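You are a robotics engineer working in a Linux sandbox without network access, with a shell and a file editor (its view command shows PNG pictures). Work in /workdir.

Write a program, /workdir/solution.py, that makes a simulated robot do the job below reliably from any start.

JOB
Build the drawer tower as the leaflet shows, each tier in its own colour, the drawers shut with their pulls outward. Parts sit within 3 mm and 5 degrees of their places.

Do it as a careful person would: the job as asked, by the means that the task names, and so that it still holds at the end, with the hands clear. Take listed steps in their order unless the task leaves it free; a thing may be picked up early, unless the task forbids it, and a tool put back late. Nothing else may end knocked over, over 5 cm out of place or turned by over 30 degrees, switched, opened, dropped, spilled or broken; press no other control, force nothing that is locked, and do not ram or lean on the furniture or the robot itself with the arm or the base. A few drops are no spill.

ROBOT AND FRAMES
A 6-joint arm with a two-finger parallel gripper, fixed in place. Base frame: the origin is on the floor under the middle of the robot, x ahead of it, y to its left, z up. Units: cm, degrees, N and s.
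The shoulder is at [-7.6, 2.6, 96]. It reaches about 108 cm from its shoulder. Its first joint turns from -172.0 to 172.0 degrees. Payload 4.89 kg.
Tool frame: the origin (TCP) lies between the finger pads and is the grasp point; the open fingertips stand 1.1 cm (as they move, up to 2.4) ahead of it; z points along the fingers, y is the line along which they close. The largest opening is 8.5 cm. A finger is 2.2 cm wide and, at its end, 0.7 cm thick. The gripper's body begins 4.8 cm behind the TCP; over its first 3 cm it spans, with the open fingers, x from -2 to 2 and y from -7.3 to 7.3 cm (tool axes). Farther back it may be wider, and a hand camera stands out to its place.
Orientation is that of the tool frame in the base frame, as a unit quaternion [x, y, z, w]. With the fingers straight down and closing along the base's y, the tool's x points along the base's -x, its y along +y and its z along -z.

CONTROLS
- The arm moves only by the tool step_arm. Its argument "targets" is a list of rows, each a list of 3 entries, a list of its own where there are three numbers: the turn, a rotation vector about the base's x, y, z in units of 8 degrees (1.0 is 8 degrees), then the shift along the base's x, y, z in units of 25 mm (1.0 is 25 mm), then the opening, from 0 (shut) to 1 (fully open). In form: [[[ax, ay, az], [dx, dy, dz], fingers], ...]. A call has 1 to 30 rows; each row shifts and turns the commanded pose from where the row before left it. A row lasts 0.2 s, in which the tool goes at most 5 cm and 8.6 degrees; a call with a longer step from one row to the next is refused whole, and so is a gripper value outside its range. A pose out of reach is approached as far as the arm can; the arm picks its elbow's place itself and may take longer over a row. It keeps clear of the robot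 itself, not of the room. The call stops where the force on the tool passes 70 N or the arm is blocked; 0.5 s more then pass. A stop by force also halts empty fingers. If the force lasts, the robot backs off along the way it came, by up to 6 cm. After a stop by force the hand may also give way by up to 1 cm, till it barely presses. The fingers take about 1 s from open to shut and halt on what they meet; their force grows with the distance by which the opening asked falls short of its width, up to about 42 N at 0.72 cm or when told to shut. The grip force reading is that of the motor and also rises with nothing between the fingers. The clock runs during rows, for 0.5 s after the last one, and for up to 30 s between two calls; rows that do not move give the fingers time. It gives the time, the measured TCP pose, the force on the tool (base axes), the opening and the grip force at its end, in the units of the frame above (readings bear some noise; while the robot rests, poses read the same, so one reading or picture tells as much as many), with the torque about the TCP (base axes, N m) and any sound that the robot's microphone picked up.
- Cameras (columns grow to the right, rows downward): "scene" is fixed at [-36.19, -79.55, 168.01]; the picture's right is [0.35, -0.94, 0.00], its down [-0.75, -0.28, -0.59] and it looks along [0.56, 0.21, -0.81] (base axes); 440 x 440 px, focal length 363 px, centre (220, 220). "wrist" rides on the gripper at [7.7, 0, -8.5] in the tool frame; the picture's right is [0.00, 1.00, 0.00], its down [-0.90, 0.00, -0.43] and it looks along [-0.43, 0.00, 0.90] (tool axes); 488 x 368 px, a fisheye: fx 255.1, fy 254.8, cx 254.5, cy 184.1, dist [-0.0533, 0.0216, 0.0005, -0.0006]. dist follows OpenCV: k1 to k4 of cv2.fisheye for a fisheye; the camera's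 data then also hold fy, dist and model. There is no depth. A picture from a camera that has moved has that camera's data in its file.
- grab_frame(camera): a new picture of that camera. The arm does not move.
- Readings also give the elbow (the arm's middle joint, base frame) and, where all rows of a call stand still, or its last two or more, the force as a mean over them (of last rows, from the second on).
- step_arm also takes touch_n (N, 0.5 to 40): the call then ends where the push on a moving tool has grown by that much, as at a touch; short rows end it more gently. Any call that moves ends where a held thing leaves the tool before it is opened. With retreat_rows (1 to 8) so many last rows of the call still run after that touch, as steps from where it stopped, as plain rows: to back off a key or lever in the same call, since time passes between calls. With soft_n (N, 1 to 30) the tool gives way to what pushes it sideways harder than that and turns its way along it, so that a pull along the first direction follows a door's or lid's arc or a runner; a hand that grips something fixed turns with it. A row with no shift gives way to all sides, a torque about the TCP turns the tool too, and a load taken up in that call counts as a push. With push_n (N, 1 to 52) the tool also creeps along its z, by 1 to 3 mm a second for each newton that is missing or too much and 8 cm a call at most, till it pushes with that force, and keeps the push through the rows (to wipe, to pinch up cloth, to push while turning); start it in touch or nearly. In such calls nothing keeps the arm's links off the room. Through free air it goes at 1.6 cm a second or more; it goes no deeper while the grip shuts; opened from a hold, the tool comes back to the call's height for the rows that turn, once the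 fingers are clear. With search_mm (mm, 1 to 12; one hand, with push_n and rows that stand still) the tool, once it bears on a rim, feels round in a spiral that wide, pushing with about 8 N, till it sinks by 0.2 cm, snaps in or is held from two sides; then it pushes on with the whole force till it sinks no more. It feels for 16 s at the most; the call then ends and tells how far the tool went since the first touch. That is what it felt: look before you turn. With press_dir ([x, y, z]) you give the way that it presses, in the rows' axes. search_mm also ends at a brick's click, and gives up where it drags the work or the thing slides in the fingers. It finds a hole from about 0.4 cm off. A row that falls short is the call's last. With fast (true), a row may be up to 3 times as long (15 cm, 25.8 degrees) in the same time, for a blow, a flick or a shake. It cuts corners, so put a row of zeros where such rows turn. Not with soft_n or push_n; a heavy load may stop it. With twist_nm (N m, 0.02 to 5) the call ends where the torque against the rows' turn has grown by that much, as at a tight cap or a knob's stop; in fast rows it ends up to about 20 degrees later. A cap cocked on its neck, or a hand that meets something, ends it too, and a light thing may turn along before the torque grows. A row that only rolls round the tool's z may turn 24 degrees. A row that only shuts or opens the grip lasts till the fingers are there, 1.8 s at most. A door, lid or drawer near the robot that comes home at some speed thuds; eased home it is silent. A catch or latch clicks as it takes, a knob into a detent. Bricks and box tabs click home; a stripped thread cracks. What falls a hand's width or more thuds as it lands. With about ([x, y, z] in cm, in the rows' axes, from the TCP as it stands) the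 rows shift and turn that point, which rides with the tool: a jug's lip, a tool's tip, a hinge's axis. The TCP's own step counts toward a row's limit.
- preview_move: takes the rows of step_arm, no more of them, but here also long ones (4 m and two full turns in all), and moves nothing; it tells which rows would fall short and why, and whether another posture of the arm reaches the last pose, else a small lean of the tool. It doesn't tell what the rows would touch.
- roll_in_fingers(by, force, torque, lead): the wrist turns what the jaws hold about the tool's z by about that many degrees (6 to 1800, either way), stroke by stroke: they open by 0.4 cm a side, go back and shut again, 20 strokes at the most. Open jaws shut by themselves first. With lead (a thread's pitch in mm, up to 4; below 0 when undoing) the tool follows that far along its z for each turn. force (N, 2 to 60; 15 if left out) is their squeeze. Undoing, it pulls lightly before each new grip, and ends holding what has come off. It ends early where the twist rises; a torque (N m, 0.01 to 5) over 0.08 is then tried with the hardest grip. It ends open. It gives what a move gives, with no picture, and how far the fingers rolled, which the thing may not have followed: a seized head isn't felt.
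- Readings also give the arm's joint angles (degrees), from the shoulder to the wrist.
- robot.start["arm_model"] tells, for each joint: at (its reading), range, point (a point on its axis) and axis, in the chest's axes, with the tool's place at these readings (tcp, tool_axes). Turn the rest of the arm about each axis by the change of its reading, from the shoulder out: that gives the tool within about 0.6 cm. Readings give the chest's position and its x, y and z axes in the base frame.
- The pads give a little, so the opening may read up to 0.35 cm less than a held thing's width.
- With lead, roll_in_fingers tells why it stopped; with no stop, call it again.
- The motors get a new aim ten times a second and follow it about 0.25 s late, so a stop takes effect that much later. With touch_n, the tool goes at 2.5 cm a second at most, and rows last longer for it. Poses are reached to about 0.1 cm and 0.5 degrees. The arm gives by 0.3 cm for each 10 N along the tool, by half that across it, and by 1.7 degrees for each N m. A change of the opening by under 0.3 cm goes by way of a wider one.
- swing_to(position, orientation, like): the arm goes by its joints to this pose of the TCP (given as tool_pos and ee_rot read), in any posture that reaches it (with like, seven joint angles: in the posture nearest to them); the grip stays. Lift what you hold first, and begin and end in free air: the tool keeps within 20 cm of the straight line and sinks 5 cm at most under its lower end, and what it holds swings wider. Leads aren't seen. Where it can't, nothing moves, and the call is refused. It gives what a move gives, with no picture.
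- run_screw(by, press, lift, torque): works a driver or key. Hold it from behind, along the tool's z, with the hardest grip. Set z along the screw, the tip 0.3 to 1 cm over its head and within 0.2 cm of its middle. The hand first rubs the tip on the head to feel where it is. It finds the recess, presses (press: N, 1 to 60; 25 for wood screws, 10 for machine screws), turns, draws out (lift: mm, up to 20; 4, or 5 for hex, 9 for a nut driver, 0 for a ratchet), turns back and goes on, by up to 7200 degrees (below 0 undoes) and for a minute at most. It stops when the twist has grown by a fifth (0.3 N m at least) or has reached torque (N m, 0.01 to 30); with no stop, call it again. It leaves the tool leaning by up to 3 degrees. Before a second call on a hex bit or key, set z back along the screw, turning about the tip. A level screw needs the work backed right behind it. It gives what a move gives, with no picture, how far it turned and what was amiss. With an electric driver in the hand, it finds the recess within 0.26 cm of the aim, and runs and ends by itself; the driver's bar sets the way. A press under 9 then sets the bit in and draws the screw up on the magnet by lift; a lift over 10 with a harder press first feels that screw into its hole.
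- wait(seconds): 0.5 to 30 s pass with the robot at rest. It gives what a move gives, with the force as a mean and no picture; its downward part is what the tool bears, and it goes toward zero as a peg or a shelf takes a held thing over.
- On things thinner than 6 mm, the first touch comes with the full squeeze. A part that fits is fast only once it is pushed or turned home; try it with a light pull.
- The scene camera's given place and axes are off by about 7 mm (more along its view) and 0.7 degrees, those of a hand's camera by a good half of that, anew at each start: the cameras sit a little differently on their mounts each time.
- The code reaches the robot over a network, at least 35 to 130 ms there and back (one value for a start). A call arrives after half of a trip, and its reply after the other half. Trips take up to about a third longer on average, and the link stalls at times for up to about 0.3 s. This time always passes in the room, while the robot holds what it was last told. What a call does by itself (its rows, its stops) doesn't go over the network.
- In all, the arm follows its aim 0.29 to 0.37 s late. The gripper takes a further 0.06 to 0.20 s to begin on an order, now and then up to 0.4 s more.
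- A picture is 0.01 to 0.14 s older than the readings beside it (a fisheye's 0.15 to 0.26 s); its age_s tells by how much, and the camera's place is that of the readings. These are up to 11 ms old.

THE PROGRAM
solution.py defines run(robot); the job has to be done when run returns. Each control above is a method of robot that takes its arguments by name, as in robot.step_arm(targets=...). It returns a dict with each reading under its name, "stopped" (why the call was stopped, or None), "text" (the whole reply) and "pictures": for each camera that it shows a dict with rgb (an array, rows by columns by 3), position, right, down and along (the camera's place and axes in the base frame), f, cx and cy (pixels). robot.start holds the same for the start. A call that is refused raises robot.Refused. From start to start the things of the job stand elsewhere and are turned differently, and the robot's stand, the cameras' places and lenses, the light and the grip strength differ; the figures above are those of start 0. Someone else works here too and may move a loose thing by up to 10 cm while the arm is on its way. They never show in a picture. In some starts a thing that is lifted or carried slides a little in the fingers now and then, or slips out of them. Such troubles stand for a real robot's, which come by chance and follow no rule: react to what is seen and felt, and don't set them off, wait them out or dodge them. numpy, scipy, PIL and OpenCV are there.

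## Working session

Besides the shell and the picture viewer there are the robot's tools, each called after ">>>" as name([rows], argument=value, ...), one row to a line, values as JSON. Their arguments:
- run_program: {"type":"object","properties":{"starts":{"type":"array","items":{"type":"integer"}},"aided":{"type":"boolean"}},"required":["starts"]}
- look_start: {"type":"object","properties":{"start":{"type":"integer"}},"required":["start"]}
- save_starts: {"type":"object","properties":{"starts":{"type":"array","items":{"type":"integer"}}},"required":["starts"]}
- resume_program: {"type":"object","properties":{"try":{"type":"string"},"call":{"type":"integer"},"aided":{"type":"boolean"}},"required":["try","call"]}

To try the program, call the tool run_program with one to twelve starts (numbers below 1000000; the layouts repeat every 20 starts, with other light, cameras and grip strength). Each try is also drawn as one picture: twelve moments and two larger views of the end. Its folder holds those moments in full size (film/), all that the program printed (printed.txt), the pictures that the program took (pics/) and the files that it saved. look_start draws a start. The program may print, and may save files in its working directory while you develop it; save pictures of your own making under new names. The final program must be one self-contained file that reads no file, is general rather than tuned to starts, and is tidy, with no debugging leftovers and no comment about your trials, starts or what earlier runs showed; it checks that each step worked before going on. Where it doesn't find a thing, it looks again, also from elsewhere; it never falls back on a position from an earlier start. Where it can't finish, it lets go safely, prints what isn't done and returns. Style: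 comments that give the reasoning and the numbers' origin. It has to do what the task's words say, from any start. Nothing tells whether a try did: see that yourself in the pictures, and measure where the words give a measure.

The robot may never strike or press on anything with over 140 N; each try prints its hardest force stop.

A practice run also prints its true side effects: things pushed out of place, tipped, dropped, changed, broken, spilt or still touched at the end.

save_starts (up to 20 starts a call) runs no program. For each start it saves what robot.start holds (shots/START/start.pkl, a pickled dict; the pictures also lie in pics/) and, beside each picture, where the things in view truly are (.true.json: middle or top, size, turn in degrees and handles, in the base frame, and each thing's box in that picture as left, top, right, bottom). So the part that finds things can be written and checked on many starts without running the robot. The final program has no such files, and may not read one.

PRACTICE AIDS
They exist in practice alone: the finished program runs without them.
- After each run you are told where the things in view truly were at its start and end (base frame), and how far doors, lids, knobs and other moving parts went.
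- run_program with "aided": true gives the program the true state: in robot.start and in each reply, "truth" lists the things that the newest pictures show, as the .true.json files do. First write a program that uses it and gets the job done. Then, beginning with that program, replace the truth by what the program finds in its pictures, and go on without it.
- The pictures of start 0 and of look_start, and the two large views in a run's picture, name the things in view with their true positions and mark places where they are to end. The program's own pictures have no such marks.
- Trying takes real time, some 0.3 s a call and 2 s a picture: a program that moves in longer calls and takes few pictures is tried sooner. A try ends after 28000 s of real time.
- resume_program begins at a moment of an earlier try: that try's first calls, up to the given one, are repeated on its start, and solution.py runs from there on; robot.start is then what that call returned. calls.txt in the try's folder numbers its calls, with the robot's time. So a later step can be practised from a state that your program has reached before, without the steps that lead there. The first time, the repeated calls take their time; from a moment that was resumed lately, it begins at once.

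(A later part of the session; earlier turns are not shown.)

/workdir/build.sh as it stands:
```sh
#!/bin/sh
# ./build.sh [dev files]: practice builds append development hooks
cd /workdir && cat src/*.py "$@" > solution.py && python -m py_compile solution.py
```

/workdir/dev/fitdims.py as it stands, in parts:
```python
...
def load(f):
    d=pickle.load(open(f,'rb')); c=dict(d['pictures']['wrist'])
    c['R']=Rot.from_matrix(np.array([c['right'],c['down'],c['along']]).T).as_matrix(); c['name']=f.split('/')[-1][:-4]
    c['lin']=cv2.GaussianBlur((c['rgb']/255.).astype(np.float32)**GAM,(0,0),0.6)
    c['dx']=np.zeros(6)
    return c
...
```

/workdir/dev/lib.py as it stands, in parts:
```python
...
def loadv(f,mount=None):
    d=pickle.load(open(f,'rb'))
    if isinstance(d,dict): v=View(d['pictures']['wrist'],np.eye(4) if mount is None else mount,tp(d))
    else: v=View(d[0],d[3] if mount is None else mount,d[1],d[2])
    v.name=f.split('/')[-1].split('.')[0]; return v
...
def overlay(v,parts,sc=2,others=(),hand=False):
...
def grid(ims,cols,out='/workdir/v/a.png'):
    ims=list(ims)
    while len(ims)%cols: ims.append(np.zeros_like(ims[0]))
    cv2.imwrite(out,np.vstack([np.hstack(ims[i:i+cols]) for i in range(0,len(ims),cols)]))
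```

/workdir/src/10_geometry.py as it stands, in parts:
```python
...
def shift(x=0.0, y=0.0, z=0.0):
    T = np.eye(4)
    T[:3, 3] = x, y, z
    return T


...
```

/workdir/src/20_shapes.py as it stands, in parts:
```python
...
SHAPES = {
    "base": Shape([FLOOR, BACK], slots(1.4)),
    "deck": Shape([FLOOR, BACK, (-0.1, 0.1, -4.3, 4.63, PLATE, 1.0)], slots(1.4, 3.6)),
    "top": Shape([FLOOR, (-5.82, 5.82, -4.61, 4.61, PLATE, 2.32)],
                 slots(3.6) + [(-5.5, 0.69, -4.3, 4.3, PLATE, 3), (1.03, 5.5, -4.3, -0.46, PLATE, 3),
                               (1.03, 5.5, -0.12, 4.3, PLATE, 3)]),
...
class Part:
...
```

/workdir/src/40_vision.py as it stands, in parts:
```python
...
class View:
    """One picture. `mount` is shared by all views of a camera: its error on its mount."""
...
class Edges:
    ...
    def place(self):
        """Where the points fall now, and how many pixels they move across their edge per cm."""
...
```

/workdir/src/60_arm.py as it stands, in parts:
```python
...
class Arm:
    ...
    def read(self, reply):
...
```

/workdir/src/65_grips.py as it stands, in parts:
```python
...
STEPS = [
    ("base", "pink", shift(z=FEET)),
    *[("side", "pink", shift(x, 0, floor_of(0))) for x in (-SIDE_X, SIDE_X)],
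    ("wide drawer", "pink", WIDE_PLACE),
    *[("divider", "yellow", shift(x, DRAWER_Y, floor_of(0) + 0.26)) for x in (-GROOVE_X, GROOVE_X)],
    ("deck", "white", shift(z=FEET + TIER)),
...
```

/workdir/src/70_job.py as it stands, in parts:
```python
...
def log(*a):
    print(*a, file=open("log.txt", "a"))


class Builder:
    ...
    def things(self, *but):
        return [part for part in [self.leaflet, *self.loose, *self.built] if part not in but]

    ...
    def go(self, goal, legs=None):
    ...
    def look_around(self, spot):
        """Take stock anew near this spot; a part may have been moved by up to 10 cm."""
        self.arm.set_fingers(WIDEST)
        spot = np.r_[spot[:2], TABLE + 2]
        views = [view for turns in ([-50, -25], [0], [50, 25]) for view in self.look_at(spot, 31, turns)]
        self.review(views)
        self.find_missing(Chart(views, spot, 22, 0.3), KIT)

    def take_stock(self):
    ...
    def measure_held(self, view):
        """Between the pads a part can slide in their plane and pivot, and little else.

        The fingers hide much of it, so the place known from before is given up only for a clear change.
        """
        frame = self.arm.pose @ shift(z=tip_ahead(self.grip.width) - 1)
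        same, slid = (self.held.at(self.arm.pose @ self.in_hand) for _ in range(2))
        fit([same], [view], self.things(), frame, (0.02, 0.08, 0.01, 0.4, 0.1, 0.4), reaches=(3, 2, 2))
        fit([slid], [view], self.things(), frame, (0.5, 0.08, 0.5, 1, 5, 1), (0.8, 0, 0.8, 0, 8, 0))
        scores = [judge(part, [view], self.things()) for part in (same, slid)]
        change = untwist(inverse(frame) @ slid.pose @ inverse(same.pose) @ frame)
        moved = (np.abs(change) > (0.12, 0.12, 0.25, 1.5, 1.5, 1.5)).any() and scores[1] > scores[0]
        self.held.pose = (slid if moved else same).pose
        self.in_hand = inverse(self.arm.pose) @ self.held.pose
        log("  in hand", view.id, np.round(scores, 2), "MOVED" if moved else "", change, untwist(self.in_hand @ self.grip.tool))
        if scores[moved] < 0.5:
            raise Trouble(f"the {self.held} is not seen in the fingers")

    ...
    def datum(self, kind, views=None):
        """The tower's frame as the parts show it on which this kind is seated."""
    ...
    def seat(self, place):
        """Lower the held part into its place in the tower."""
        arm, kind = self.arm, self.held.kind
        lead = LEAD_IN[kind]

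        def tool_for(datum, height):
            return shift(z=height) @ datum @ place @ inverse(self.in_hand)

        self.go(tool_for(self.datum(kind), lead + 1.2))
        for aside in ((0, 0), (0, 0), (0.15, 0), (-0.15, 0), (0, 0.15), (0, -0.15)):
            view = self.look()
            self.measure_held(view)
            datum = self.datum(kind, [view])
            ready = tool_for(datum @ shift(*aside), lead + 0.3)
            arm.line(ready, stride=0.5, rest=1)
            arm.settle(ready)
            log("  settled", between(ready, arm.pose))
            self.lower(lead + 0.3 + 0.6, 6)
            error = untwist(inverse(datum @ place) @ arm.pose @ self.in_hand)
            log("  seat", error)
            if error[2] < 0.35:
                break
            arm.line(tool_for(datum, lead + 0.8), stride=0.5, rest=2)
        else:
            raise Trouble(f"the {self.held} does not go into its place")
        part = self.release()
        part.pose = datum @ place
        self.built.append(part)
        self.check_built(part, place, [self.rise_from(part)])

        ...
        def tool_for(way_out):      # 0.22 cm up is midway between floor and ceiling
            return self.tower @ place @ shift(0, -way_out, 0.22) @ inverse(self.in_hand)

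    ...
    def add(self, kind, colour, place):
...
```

>>> run_program(starts=[12])

```text
start 12: the program crashed; ended at 123 s after 53 calls; force stops 0; side effects: tower base is still touched; picture: runs/014_start12/film.png
truly, at the start (base frame, cm): tower base middle [46.6, -62.6, 77.8], turned -132.0 degrees; side panel middle [29.5, -87.5, 78.6], turned 135.0 degrees; side panel middle [26.9, -84.9, 78.6], turned 135.0 degrees; wide drawer middle [63.2, -43.6, 77.6], turned -50.0 degrees; divider middle [14.4, -72.3, 77.3], turned 135.0 degrees; divider middle [12.2, -70.2, 77.3], turned 135.0 degrees; deck middle [62.1, -22.0, 78.2], turned -50.0 degrees; side panel middle [24.4, -82.4, 78.6], turned 135.0 degrees; side panel middle [21.8, -79.8, 78.6], turned 135.0 degrees; small drawer middle [37.1, -77.2, 77.6], turned 135.0 degrees; small drawer middle [29.2, -70.1, 77.6], turned -125.0 degrees; deck middle [73.3, -35.1, 78.2], turned -50.0 degrees; side panel middle [19.3, -77.3, 78.6], turned 135.0 degrees; side panel middle [16.8, -74.7, 78.6], turned 135.0 degrees; small drawer middle [18.7, -62.4, 77.6], turned -126.0 degrees; small drawer middle [29.8, -46.3, 77.1], turned 178.0 degrees
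truly, at the end (base frame, cm): tower base middle [47.3, -52.8, 80.7], turned -131.0 degrees; wide drawer middle [63.2, -43.6, 77.6], turned -50.0 degrees; divider middle [14.4, -72.3, 77.3], turned 135.0 degrees; divider middle [12.2, -70.2, 77.3], turned 135.0 degrees; deck middle [62.1, -22.0, 78.2], turned -50.0 degrees; side panel middle [21.8, -79.8, 78.6], turned 135.0 degrees; small drawer middle [37.1, -77.2, 77.6], turned 135.0 degrees; small drawer middle [29.2, -70.1, 77.6], turned -125.0 degrees; deck middle [73.3, -35.1, 78.2], turned -50.0 degrees; side panel middle [19.3, -77.3, 78.6], turned 135.0 degrees; side panel middle [16.8, -74.7, 78.6], turned 135.0 degrees; small drawer middle [18.7, -62.4, 77.6], turned -126.0 degrees; small drawer middle [29.8, -46.3, 77.1], turned 178.0 degrees; tower lid middle [52.2, -30.4, 76.7], turned -50.0 degrees; pen cup middle [3.9, -75.8, 78.1], turned 151.0 degrees; deck tray middle [62.6, -32.9, 75.6], turned -50.0 degrees
Traceback (most recent call last):
  File "solution.py", line 1604, in run
    b.add(*step); break
    ~~~~~^^^^^^^
  File "solution.py", line 1576, in add
    return self.site_base(parts[0])
           ~~~~~~~~~~~~~~^^^^^^^^^^
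  File "solution.py", line 1556, in site_base
    self.pick(*plan[:2])
    ~~~~~~~~~^^^^^^^^^^^
  File "solution.py", line 1421, in pick
    self.measure_held(self.look())
    ~~~~~~~~~~~~~~~~~^^^^^^^^^^^^^
  File "solution.py", line 1361, in measure_held
    if scores[moved] < 0.5:
       ~~~~~~^^^^^^^
TypeError: list indices must be integers or slices, not numpy.bool
```

```bash
cd /workdir; sed -i 's/moved = (np.abs(change) > (0.12, 0.12, 0.25, 1.5, 1.5, 1.5)).any() and scores\[1\] > scores\[0\]/moved = int((np.abs(change) > (0.12, 0.12, 0.25, 1.5, 1.5, 1.5)).any() and scores[1] > scores[0])/' src/70_job.py; cat runs/014_start12/log.txt | cut -c1-250; tail -5 runs/014_start12/calls.txt; ls runs/014_start12 | head -20
```

```text
mount [ 0.07 -0.1  -0.49 -0.37  0.25 -0.16] 74.9864780072135
  refit blue deck 0.93 [ 0.01 -0.    0.   -0.   -0.   -0.  ]
  refit white deck 0.92 [-0.   -0.    0.02  0.   -0.    0.01]
  refit blue top 0.93 [-0.   -0.   -0.   -0.    0.   -0.01]
  refit pink wide drawer 0.67 [-0.01  0.    0.02 -0.    0.   -0.19]
missing []
STEP ('base', 'pink') 59.7
place 147 -1.5 [ 68. -54.] -144
  refit pink base 0.02 [ -0.34  -0.27   0.05   0.    -0.   179.3 ]
TROUBLE the pink base is no longer where it was time: 85.4
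tool_pos: [50.08, -65.81, 86.44]
ee_rot: [0.914, 0.407, -0.001, -0.002]
force: [-0.1, 0.2, -0.4]
mean force: [-0.33, 0.2, 0.08]
torque: [0.02, -0.04, 0.0]
finger_gap: 5.04
finger_force: 0.1
joint angles: [-65.9, 47.8, 0.0, 62.9, 110.5, 90.1, 66.1]
elbow: [19.48, -28.73, 124.7]
joints allow a turn about the tool's z of: [100.0, -240.0]
chest position: [0.01, 0.0, 96.0]
chest axes: [[1.0, 0.0, 0.0], [0.0, 1.0, 0.0], [0.0, 0.0, 1.0]]
  refit pink base 0.01 [-0.38 -0.4  -0.01 -0.    0.    2.47]
  refit pink wide drawer 0.84 [ 0.06 -0.01 -0.09  0.   -0.    0.24]
  refit white small drawer 0.82 [-0.01 -0.09 -0.   -0.   -0.   -0.52]
  refit white small drawer 0.92 [ 0.02  0.01  0.03 -0.   -0.    0.82]
STEP ('base', 'pink') 97.1
place 24 1.0 [ 64. -51.] -141
  refit pink base 0.96 [-0.02 -0.05  0.04 -0.   -0.   -0.04]
  gripped 0.4 24.7 [0.15 0.26 0.01] [ 0.03 -0.03  0.01  0.31  0.14  0.04]
  lifted 0.4 [ 0.09  0.05 -3.64] None 
  in hand 19 [0.93 0.95]  [ 0.04  0.01 -0.09 -0.29 -0.16 -0.11] [ 0.06  0.02  0.01 -0.28  0.16  0.03]
49 118.9 s step_arm
50 120.5 s step_arm
51 121.6 s step_arm
52 123.3 s step_arm
53 123.4 s grab_frame
calls.txt
film
film.png
log.txt
pics
printed.txt
solution.py
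v001.pk
v002.pk
v003.pk
v004.pk
v005.pk
v006.pk
v007.pk
v008.pk
v009.pk
v010.pk
v011.pk
v012.pk
v013.pk
```

```bash
cd /workdir; cat > dev/hook.py <<'EOF'


import pickle, os, time as _time
np.set_printoptions(precision=2,suppress=True,linewidth=170)
_look=Builder.look; _n=[0]
def _l(self):
    v=_look(self); _n[0]+=1
    pickle.dump((v.lens,v.tool,self.arm.gap,self.arm.mount.copy(),[(p.kind,p.colour,p.pose) for p in self.things()+([self.held] if self.held else [])]),open('v%03d.pk'%_n[0],'wb')); v.id=_n[0]
    return v
Builder.look=_l
class Counted:
    def __init__(s,r,n=0): s.r=r; s.n=n; s.start=r.start; s.Refused=r.Refused
    def __getattr__(s,k):
        f=getattr(s.r,k)
        def g(**a):
            s.n+=1; return f(**a)
        return g
class _P(pickle.Pickler):
    def persistent_id(s,o):
        if isinstance(o,Counted): return 'robot'
        if isinstance(o,Shape): return [k for k,v in SHAPES.items() if v is o][0]
        if isinstance(o,type) and o.__name__ in globals() and globals()[o.__name__] is o: return 'class '+o.__name__
        if isinstance(o,np.ndarray) and o.dtype==np.float32 and o.ndim==3: return 'image'
def save_state(b,name):
    _P(open(name,'wb')).dump((b,_n[0],b.robot.n))
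def load_state(name,robot):
    r=Counted(robot)
    class U(pickle.Unpickler):
        def persistent_load(s,k):
            return r if k=='robot' else None if k=='image' else globals()[k[6:]] if k.startswith('class ') else SHAPES[k]
    b,_n[0],r.n=U(open(name,'rb')).load()
    for v in b.views: v.image=View(v.lens,v.mount).image
    return b
EOF
cat > dev/e10.py <<'EOF'
RESUME=None
def run(robot):
    if RESUME: b=load_state(RESUME,robot)
    else:
        b=Builder(Counted(robot)); b.take_stock()
    arm=b.arm
    try:
        for i,step in enumerate(STEPS):
            if i<len(b.built): continue
            save_state(b,'s%02d.st'%i)
            for attempt in range(3):
                log('STEP',i,step[:2],arm.reply['time'],'call',b.robot.n)
                try:
                    b.add(*step); break
                except Trouble as t:
                    log('TROUBLE',t)
                    if b.held or attempt==2: raise
                    b.look_around(arm.pose[:3,3])
    except Trouble as t:
        print('TROUBLE',t)
    print('cpu',_time.process_time())
EOF
./build.sh dev/hook.py dev/e10.py
```

```text
(no output)
```

>>> run_program(starts=[12])

```text
start 12: the program ran to its end; ended at 136 s after 63 calls; force stops 0; side effects: pink side is still touched; picture: runs/015_start12/film.png
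truly, at the start (base frame, cm): tower base middle [46.6, -62.6, 77.8], turned -132.0 degrees; side panel middle [29.5, -87.5, 78.6], turned 135.0 degrees; side panel middle [26.9, -84.9, 78.6], turned 135.0 degrees; wide drawer middle [63.2, -43.6, 77.6], turned -50.0 degrees; divider middle [14.4, -72.3, 77.3], turned 135.0 degrees; divider middle [12.2, -70.2, 77.3], turned 135.0 degrees; deck middle [62.1, -22.0, 78.2], turned -50.0 degrees; side panel middle [24.4, -82.4, 78.6], turned 135.0 degrees; side panel middle [21.8, -79.8, 78.6], turned 135.0 degrees; small drawer middle [37.1, -77.2, 77.6], turned 135.0 degrees; small drawer middle [29.2, -70.1, 77.6], turned -125.0 degrees; deck middle [73.3, -35.1, 78.2], turned -50.0 degrees; side panel middle [19.3, -77.3, 78.6], turned 135.0 degrees; side panel middle [16.8, -74.7, 78.6], turned 135.0 degrees; small drawer middle [18.7, -62.4, 77.6], turned -126.0 degrees; small drawer middle [29.8, -46.3, 77.1], turned 178.0 degrees
truly, at the end (base frame, cm): tower base middle [45.9, -55.1, 77.8], turned -144.0 degrees; side panel middle [29.5, -87.5, 78.6], turned 135.0 degrees; side panel middle [51.2, -51.4, 82.8], turned -144.0 degrees; wide drawer middle [63.2, -43.6, 77.6], turned -50.0 degrees; divider middle [14.4, -72.3, 77.3], turned 135.0 degrees; divider middle [12.2, -70.2, 77.3], turned 135.0 degrees; deck middle [62.1, -22.0, 78.2], turned -50.0 degrees; side panel middle [24.4, -82.4, 78.6], turned 135.0 degrees; side panel middle [21.8, -79.8, 78.6], turned 135.0 degrees; small drawer middle [37.1, -77.2, 77.6], turned 135.0 degrees; small drawer middle [29.2, -70.1, 77.6], turned -125.0 degrees; deck middle [73.3, -35.1, 78.2], turned -50.0 degrees; side panel middle [19.3, -77.3, 78.6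], turned 135.0 degrees; side panel middle [16.8, -74.7, 78.6], turned 135.0 degrees; small drawer middle [18.7, -62.4, 77.6], turned -126.0 degrees; small drawer middle [29.8, -46.3, 77.1], turned 178.0 degrees
TROUBLE the arm stopped on its way (stopped in row 12: the force on the tool changed by as much as was asked; the commanded pose now lies on the row's line, as far along as the tool got)
cpu 33.119837963
```

```bash
cd /workdir; cat runs/015_start12/log.txt | cut -c1-250; tail -8 runs/015_start12/calls.txt
```

```text
mount [ 0.06 -0.1  -0.49 -0.36  0.26 -0.15] 74.95695071468415
  refit blue deck 0.94 [ 0.01 -0.    0.   -0.   -0.   -0.01]
  refit white deck 0.91 [-0.   -0.01  0.02  0.   -0.    0.01]
  refit blue top 0.93 [ 0.  0.  0. -0.  0.  0.]
  refit pink wide drawer 0.68 [-0.01  0.    0.02 -0.    0.   -0.14]
missing []
STEP 0 ('base', 'pink') 56.1 call 26
place 146 -1.5 [ 68. -54.] -144
  refit pink base 0.97 [ 0.04 -0.02 -0.01 -0.   -0.   -0.05]
  gripped 0.42 24.2 [-0.29 -0.29  0.12] [ 0.05 -0.    0.05 -0.06 -0.15  0.07]
  lifted 0.42 [-0.06  0.37 -3.85] None 
  in hand 15 [0.94 0.97]  [ 0.03  0.01 -0.04 -0.12 -0.32 -0.1 ] [ 0.05  0.01  0.05 -0.49 -0.18  0.05]
  lowered stopped in row 9: the force on the tool  [-0.1 -0.2 -3.5] 
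  refit pink base 0.93 [-0.02 -0.02 -0.01  0.    0.    0.08]
STEP 1 ('side', 'pink') 112.4 call 51
plan pink side 0.0 [-84.99  64.37  39.22 103.59  90.    49.95] [-59.95  38.38  90.2  128.58  90.    -5.87]
  refit pink side 0.82 [ 0.09  0.04  0.07 -0.   -0.   -0.03]
  gripped 0.9 28.7 [-0.12 -0.07  0.6 ] [-0.04  0.02  0.03  0.17  0.19  0.1 ]
  lifted 0.9 [-0.06 -0.24  0.08] None 
  in hand 18 [0.54 0.58]  [-0.08 -0.    0.1  -0.    1.31  0.01] [-0.05  0.06  0.03  0.01  0.2   0.18]
TROUBLE the arm stopped on its way (stopped in row 12: the force on the tool changed by as much as was asked; the commanded pose now lies on the row's line, as far along as the tool got)
56 121.0 s step_arm
57 123.5 s step_arm
58 124.8 s step_arm
59 125.9 s step_arm
60 128.4 s step_arm
61 128.5 s grab_frame
62 133.2 s step_arm
63 136.2 s step_arm
```

View /workdir/runs/015_start12/film.png

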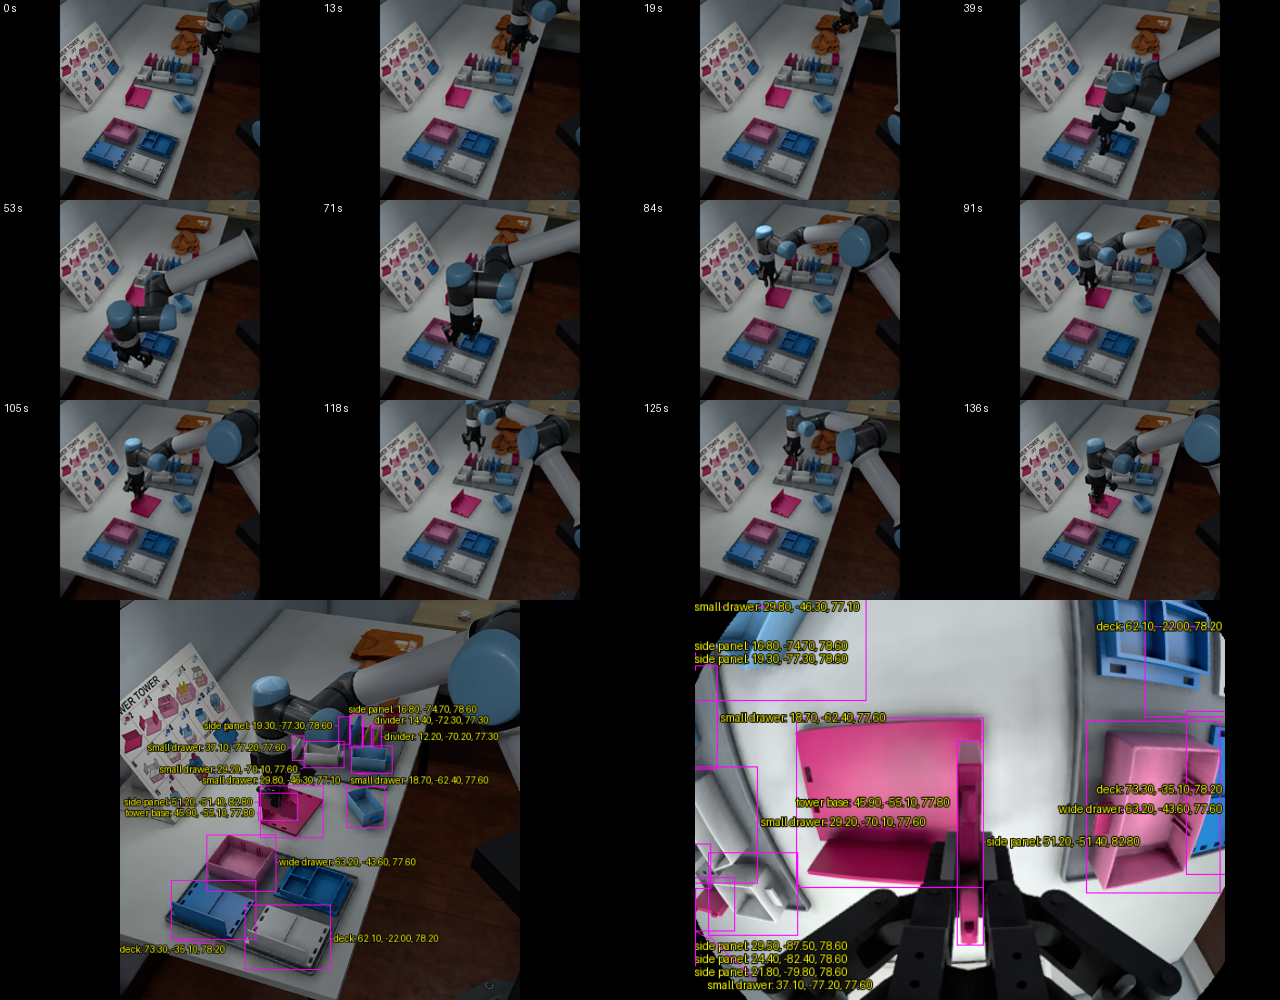

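```bash
cd /workdir; python - <<'EOF'
s=open('src/70_job.py').read()
s=s.replace("""        self.go(tool_for(self.datum(kind), lead + 1.2))
""","""        # A side passes the back wall's end by only 1 mm, so it comes down farther out.
        outboard = shift(0.6 * np.sign(place[0, 3]) if kind == "side" else 0)
        self.go(tool_for(self.datum(kind) @ outboard, lead + 1.2))
""")
open('src/70_job.py','w').write(s)
EOF
cat > res.sh <<'EOF'
#!/bin/sh
# ./res.sh RUN STEP [dev file]: build for resuming; prints the call number
cd /workdir; d=$(ls -d runs/$1_*); f=${3:-dev/e10.py}
sed "s#^RESUME=None#RESUME='/workdir/$d/s$2.st'#" $f > /tmp/r.py; ./build.sh dev/hook.py /tmp/r.py; echo $d; grep "^STEP $(expr $2 + 0) " $d/log.txt | head -1
EOF
chmod +x res.sh; ./res.sh 015 01
```

```text
runs/015_start12
STEP 1 ('side', 'pink') 112.4 call 51
```

>>> resume_program(try="runs/015_start12", call=51)

```text
start 12: the program ran to its end; ended at 271 s after 105 calls; force stops 0; side effects: drawer divider is still touched; picture: runs/016_start12/film.png
truly, at the start (base frame, cm): tower base middle [46.6, -62.6, 77.8], turned -132.0 degrees; side panel middle [29.5, -87.5, 78.6], turned 135.0 degrees; side panel middle [26.9, -84.9, 78.6], turned 135.0 degrees; wide drawer middle [63.2, -43.6, 77.6], turned -50.0 degrees; divider middle [14.4, -72.3, 77.3], turned 135.0 degrees; divider middle [12.2, -70.2, 77.3], turned 135.0 degrees; deck middle [62.1, -22.0, 78.2], turned -50.0 degrees; side panel middle [24.4, -82.4, 78.6], turned 135.0 degrees; side panel middle [21.8, -79.8, 78.6], turned 135.0 degrees; small drawer middle [37.1, -77.2, 77.6], turned 135.0 degrees; small drawer middle [29.2, -70.1, 77.6], turned -125.0 degrees; deck middle [73.3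, -35.1, 78.2], turned -50.0 degrees; side panel middle [19.3, -77.3, 78.6], turned 135.0 degrees; side panel middle [16.8, -74.7, 78.6], turned 135.0 degrees; small drawer middle [18.7, -62.4, 77.6], turned -126.0 degrees; small drawer middle [29.8, -46.3, 77.1], turned 178.0 degrees
truly, at the end (base frame, cm): tower base middle [46.1, -55.0, 77.8], turned -143.0 degrees; side panel middle [40.9, -58.9, 78.3], turned -143.0 degrees; side panel middle [54.5, -49.1, 75.4], turned 127.0 degrees; wide drawer middle [46.0, -48.2, 78.1], turned -110.0 degrees; divider middle [14.4, -72.3, 77.3], turned 135.0 degrees; divider middle [47.9, -54.2, 82.6], turned -144.0 degrees; deck middle [62.1, -22.0, 78.2], turned -50.0 degrees; side panel middle [24.4, -82.4, 78.6], turned 135.0 degrees; side panel middle [21.8, -79.8, 78.6], turned 135.0 degrees; small drawer middle [37.1, -77.2, 77.6], turned 135.0 degrees; small drawer middle [29.2, -70.1, 77.6], turned -125.0 degrees; deck middle [73.3, -35.1, 78.2], turned -50.0 degrees; side panel middle [19.3, -77.3, 78.6], turned 135.0 degrees; side panel middle [16.8, -74.7, 78.6], turned 135.0 degrees; small drawer middle [18.7, -62.4, 77.6], turned -126.0 degrees; small drawer middle [29.8, -46.3, 77.1], turned 178.0 degrees
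TROUBLE the pink wide drawer is not seen where it was built
cpu 8.218932403
```

```bash
cd /workdir; cat runs/016_start12/log.txt | cut -c1-200
```

```text
STEP 1 ('side', 'pink') 112.4 call 51
plan pink side 0.0 [-84.99  64.37  39.22 103.59  90.    49.95] [-59.95  38.38  90.2  128.58  90.    -5.87]
  refit pink side 0.81 [ 0.1   0.02  0.07 -0.    0.   -0.03]
  gripped 0.88 27.6 [ 0.03 -0.08  0.36] [ 0.01 -0.03  0.02  0.02  0.26 -0.11]
  lifted 0.88 [-0.02  0.17 -0.27] None 
  in hand 18 [0.66 0.7 ]  [ 0.   -0.   -0.08  0.13  0.25  0.01] [-0.    0.05  0.02  0.14  0.26  0.05]
  in hand 19 [0.68 0.76]  [-0.06 -0.01 -0.08  0.26  0.68  0.02] [-0.02 -0.01  0.02  0.4   0.26 -0.04]
  built pink base 0.89 [ 0.04  0.06 -0.04 -0.   -0.    0.37] +- [0.03 0.02 0.15]
  settled [ 0.01 -0.02 -0.06 -0.08 -0.13  0.15]
  lowered stopped in row 7: the force on the tool  [0.8 0.3 1.5] 
  seat [-0.01  0.01  0.11  0.15  0.06 -0.  ]
  built pink base 0.81 [-0.04 -0.   -0.   -0.   -0.   -0.03] +- [0.01 0.02 0.15]
  check 20 pink side 0.71 [-0.01  0.06  0.05  0.2  -0.08 -0.31]
STEP 2 ('side', 'pink') 147.2 call 72
plan pink side 0.0 [-83.51  72.57  22.77  95.33  90.    51.33] [-70.94  38.54  89.98 128.52  90.   -17.2 ]
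  refit pink side 0.79 [ 0.08  0.09  0.08  0.    0.   -0.1 ]
  gripped 0.89 27.2 [ 0.11 -0.17 -0.2 ] [-0.02  0.04 -0.02 -0.15  0.06  0.12]
  lifted 0.89 [-0.15 -0.13  0.01] None 
  in hand 22 [0.53 0.72]  [-0.11 -0.   -0.15  0.02  0.75 -0.01] [-0.03  0.01 -0.02 -0.12  0.06  0.15]
  in hand 23 [0.59 0.69]  [-0.08  0.   -0.14 -0.09 -0.48 -0.03] [-0.03 -0.01 -0.02 -0.33  0.06  0.15]
  built pink base 0.69 [-0.16  0.07 -0.01 -0.   -0.   -0.41] +- [0.04 0.02 0.15]
  settled [-0.02  0.02  0.03 -0.27  0.03 -0.01]
  lowered stopped in row 8: the force on the tool  [-0.5  0.5  0.7] 
  seat [-0.   -0.03  0.08  0.05 -0.13  0.14]
  built pink base 0.75 [ 0.06  0.01 -0.    0.   -0.    0.52] +- [0.01 0.02 0.15]
  check 24 pink side 0.72 [-0.03  0.04  0.03  0.33  0.27 -0.14]
STEP 3 ('wide drawer', 'pink') 184.1 call 94
plan pink wide drawer 0.0 [-51.26  41.45  84.11 125.56  90.    -1.46] [-66.28  32.86  99.35 132.21  90.    77.34]
  refit pink wide drawer 0.89 [-0.01  0.03  0.03 -0.   -0.    0.03]
  gripped 0.28 23.5 [-0.05  0.28 -0.02] [ 0.02 -0.05 -0.04  0.   -0.    0.23]
  lifted 0.28 [ 0.1   0.19 -0.55] None 
  in hand 26 [0.81 0.79]  [-0.01  0.    0.05 -0.2   0.24 -0.01] [ 0.01 -0.   -0.04  0.48  0.07  0.34]
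  in hand 27 [0.83 0.82]  [ 0.02 -0.   -0.01  0.1   0.1   0.06] [ 0.07  0.06 -0.03  0.56  0.06  0.06]
  built pink base 0.79 [ 0.08 -0.03  0.   -0.    0.    0.43] +- [0.01 0.02 0.17]
  settled [-0.07  0.03  0.03  0.01 -0.11  0.22]
  lowered stopped in row 3: the force on the tool  [ 0.3  0.2 -1.5] 
  seat [ 0.04 -0.05  4.78  0.09 -0.16  0.22]
  in hand 28 [0.57 0.84] MOVED [-0.03 -0.01 -0.04  0.19 -2.78  0.14] [ 0.16  0.03 -0.07  0.8  -2.76  0.19]
  built pink base 0.82 [ 0.02 -0.04  0.01 -0.    0.   -0.06] +- [0.01 0.01 0.15]
  settled [ 0.01 -0.02  0.05 -0.07 -0.14  0.15]
  lowered stopped in row 3: the force on the tool  [-0.1  0.  -1.4] 
  seat [ 0.   -0.    4.68 -0.01 -0.01  0.15]
  in hand 29 [0.7  0.87] MOVED [ 0.07 -0.01 -0.05 -0.24 -1.92  0.12] [ 0.26  0.08 -0.11  1.12 -4.91  0.18]
  built pink base 0.72 [-0.08 -0.01  0.01  0.   -0.   -0.6 ] +- [0.01 0.02 0.18]
  settled [-0.02 -0.03 -0.03 -0.07 -0.17  0.17]
  lowered stopped in row 3: the force on the tool  [-0.4 -0.6  0. ] 
  seat [0.14 0.05 4.76 0.01 0.03 0.07]
  in hand 30 [0.84 0.85]  [ 0.    0.    0.   -0.1  -0.28 -0.02] [ 0.27  0.06 -0.11  0.97 -5.03  0.29]
  built pink base 0.69 [ 0.02  0.03  0.   -0.   -0.    0.4 ] +- [0.01 0.03 0.24]
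  settled [-0.02 -0.02  0.01 -0.24  0.08  0.02]
  lowered stopped in row 16: the force on the tool [-0.8  2.1  2.8] 
  seat [-0.11  0.04  0.12  0.88 -0.2   0.13]
  built pink base 0.63 [-0.07  0.13  0.01 -0.   -0.    0.08] +- [0.01 0.03 0.2 ]
  check 31 pink wide drawer 0.38 [-0.2   0.21 -0.02  0.23 -0.17  0.4 ]
STEP 4 ('divider', 'yellow') 246.7 call 141
plan yellow divider 0.0 [-95.92  41.16  85.88 127.05  90.    38.88] [-63.5   38.2   90.14 128.34  90.   -10.53]
  refit yellow divider 0.93 [ 0.16  0.11  0.07  0.    0.   -0.6 ]
  gripped 0.32 23.2 [-0.11  0.22  0.11] [-0.04  0.01 -0.02 -0.11 -0.04  0.17]
  lifted 0.27 [-0.06  0.03 -0.05] None 
  in hand 33 [0.88 0.91] MOVED [-0.03  0.01 -0.34 -0.21  2.05 -0.14] [-0.12  0.   -0.36 -0.31  2.   -0.18]
  in hand 34 [0.72 0.56]  [ 0.28  0.    0.16  0.16 -1.01  0.2 ] [-0.12  0.01 -0.36 -0.24  2.   -0.27]
  built pink base 0.52 [-0.06 -0.11 -0.03  0.    0.   -0.01] +- [0.01 0.02 0.19]
  built pink wide drawer 0.07 [-0.22 -0.05  0.   -0.   -0.   -1.38] +- [0.02 0.03 0.36]
TROUBLE the pink wide drawer is not seen where it was built
```

View /workdir/runs/016_start12/film.png

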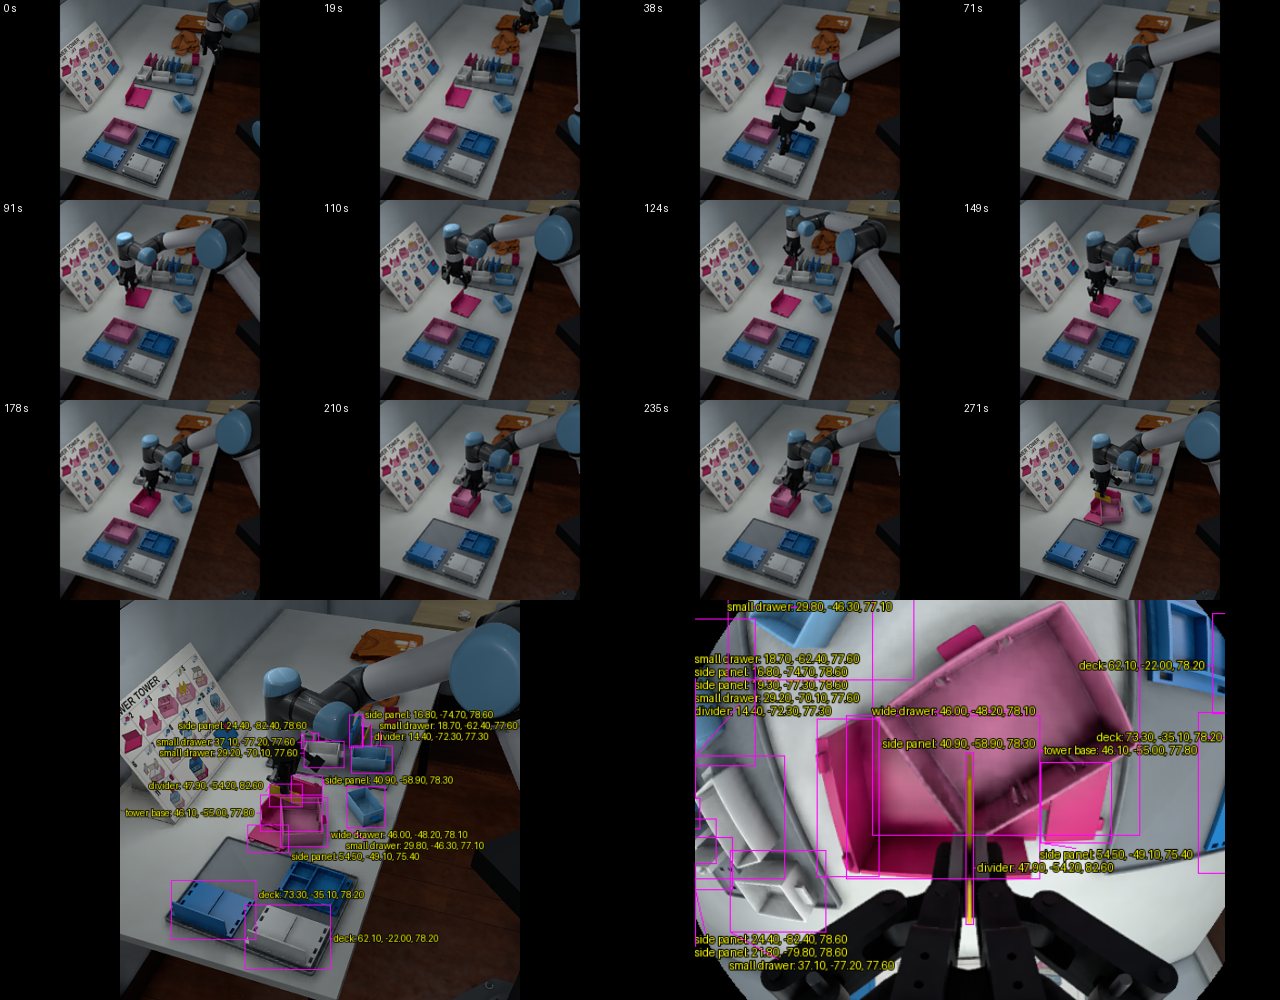

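```bash
cd /workdir; cat > dev/ov.py <<'EOF'
# python dev/ov.py RUN ids... [-s scale] [-c cols] [-n no overlay]
exec(open('/workdir/dev/lib.py').read())
a=sys.argv[1:]; d=glob.glob('/workdir/runs/%s_*'%a.pop(0))[0]; sc=2; cols=2; plain=False; crop=None; ids=[]
while a:
    k=a.pop(0)
    if k=='-s': sc=float(a.pop(0))
    elif k=='-c': cols=int(a.pop(0))
    elif k=='-n': plain=True
    elif k=='-k': crop=[int(x) for x in a.pop(0).split(',')]
    else: ids.append(int(k))
ims=[]
for i in ids:
    f='%s/v%03d.pk'%(d,i); v=loadv(f); ps=[Part(*p) for p in pickle.load(open(f,'rb'))[4] if p[0]!='leaflet']
    im=overlay(v,[] if plain else ps,sc)
    if crop: im=im[int(crop[1]*sc):int(crop[3]*sc),int(crop[0]*sc):int(crop[2]*sc)]
    ims.append(im)
grid(ims,cols)
EOF
python dev/ov.py 016 27 28 30 31 -s 1.6 -n; sed -n 94,150p runs/016_start12/calls.txt | tr '\n' ';'
```

```text
94 184.2 s grab_frame;95 185.9 s step_arm;96 189.0 s step_arm;97 189.1 s grab_frame;98 190.7 s step_arm;99 191.8 s step_arm;100 192.9 s step_arm;101 194.8 s step_arm;102 196.6 s step_arm;103 197.7 s step_arm;104 199.4 s step_arm;105 199.5 s grab_frame;106 204.8 s step_arm;107 206.5 s step_arm;108 206.6 s grab_frame;109 208.0 s step_arm;110 209.1 s step_arm;111 210.2 s step_arm;112 211.4 s step_arm;113 212.5 s step_arm;114 213.6 s step_arm;115 214.7 s step_arm;116 216.0 s step_arm;117 217.5 s step_arm;118 217.6 s grab_frame;119 219.0 s step_arm;120 220.1 s step_arm;121 221.2 s step_arm;122 222.3 s step_arm;123 223.4 s step_arm;124 224.7 s step_arm;125 226.2 s step_arm;126 226.3 s grab_frame;127 227.7 s step_arm;128 228.8 s step_arm;129 229.9 s step_arm;130 231.1 s step_arm;131 232.3 s step_arm;132 233.8 s step_arm;133 233.9 s grab_frame;134 235.3 s step_arm;135 239.4 s step_arm;136 241.0 s step_arm;137 241.9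 s step_arm;138 243.8 s step_arm;139 245.8 s step_arm;140 246.7 s step_arm;141 246.8 s grab_frame;142 248.6 s step_arm;143 252.6 s step_arm;144 252.7 s grab_frame;145 254.3 s step_arm;146 255.4 s step_arm;147 256.5 s step_arm;148 257.6 s step_arm;149 259.5 s step_arm;150 260.8 s step_arm;
```

View /workdir/v/a.png

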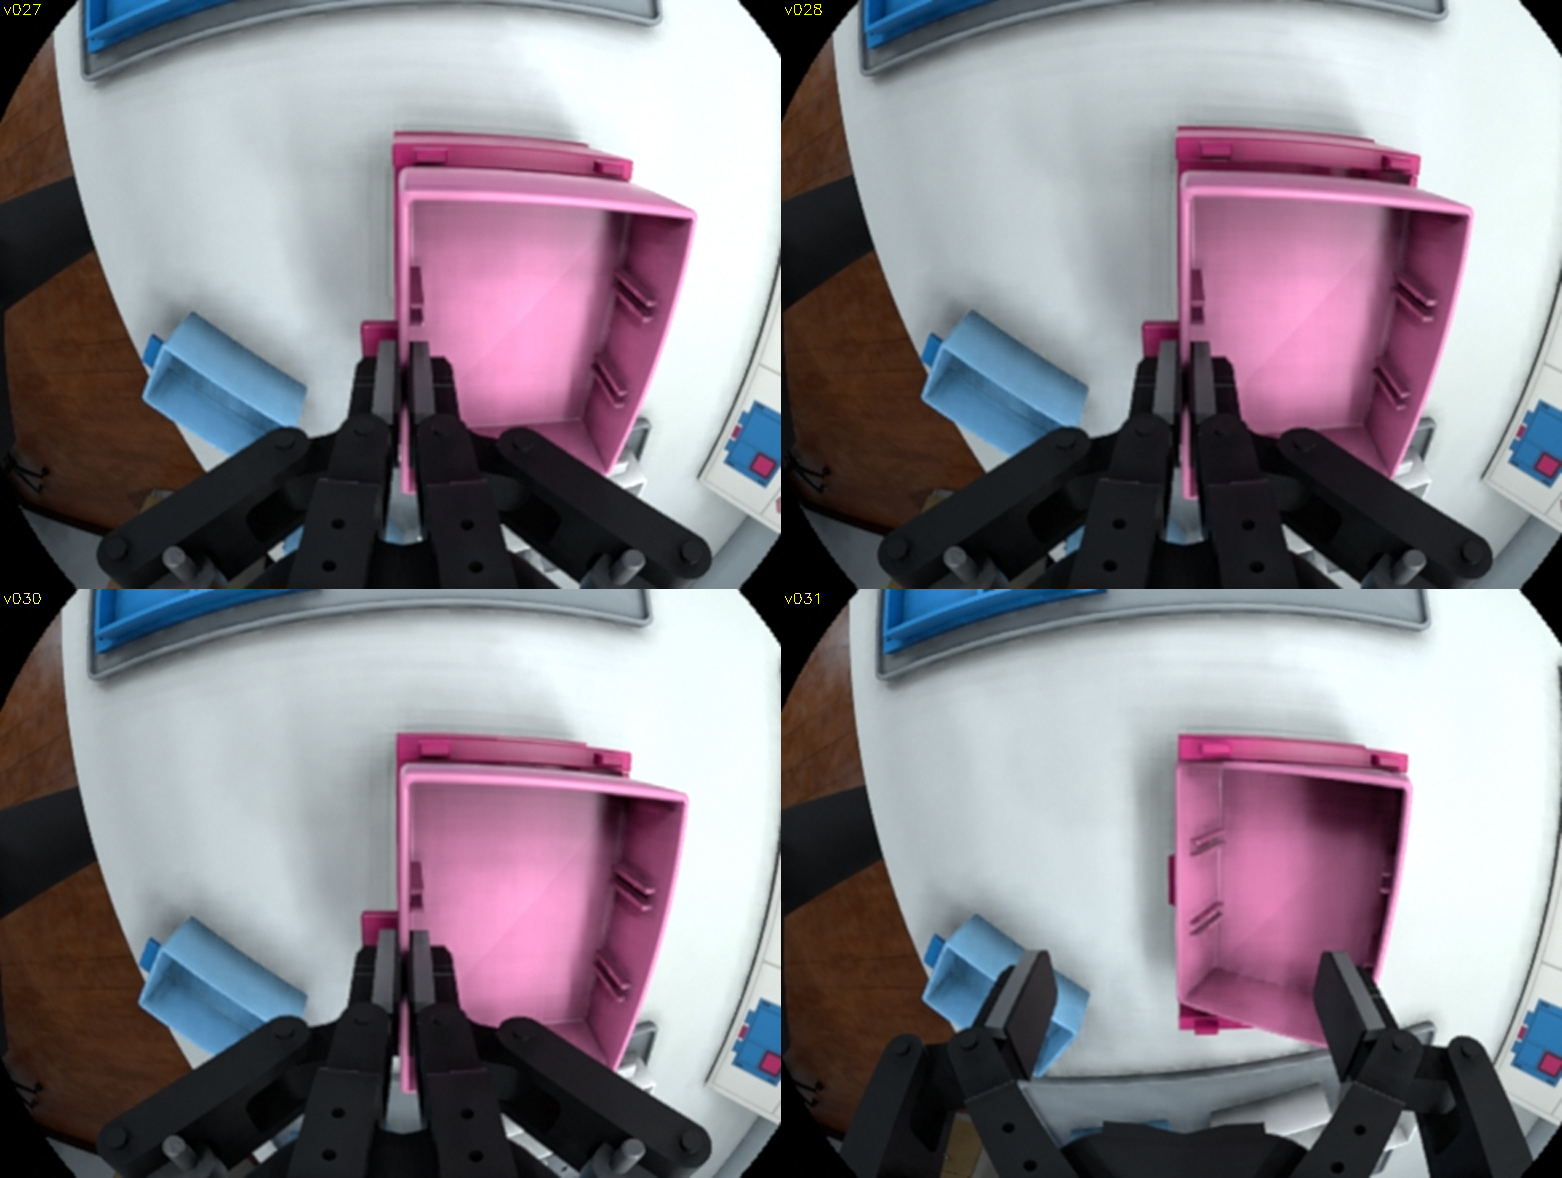

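```bash
cd /workdir; python dev/ov.py 016 27 31 -s 4 -k 180,60,460,330; cp v/a.png v/b.png; python dev/ov.py 016 32 33 34 -s 1.3 -n -c 3; ls runs/016_start12/film
```

```text
00_0s.png
01_19s.png
02_38s.png
03_71s.png
04_91s.png
05_110s.png
06_124s.png
07_149s.png
08_178s.png
09_210s.png
10_235s.png
11_271s.png
```

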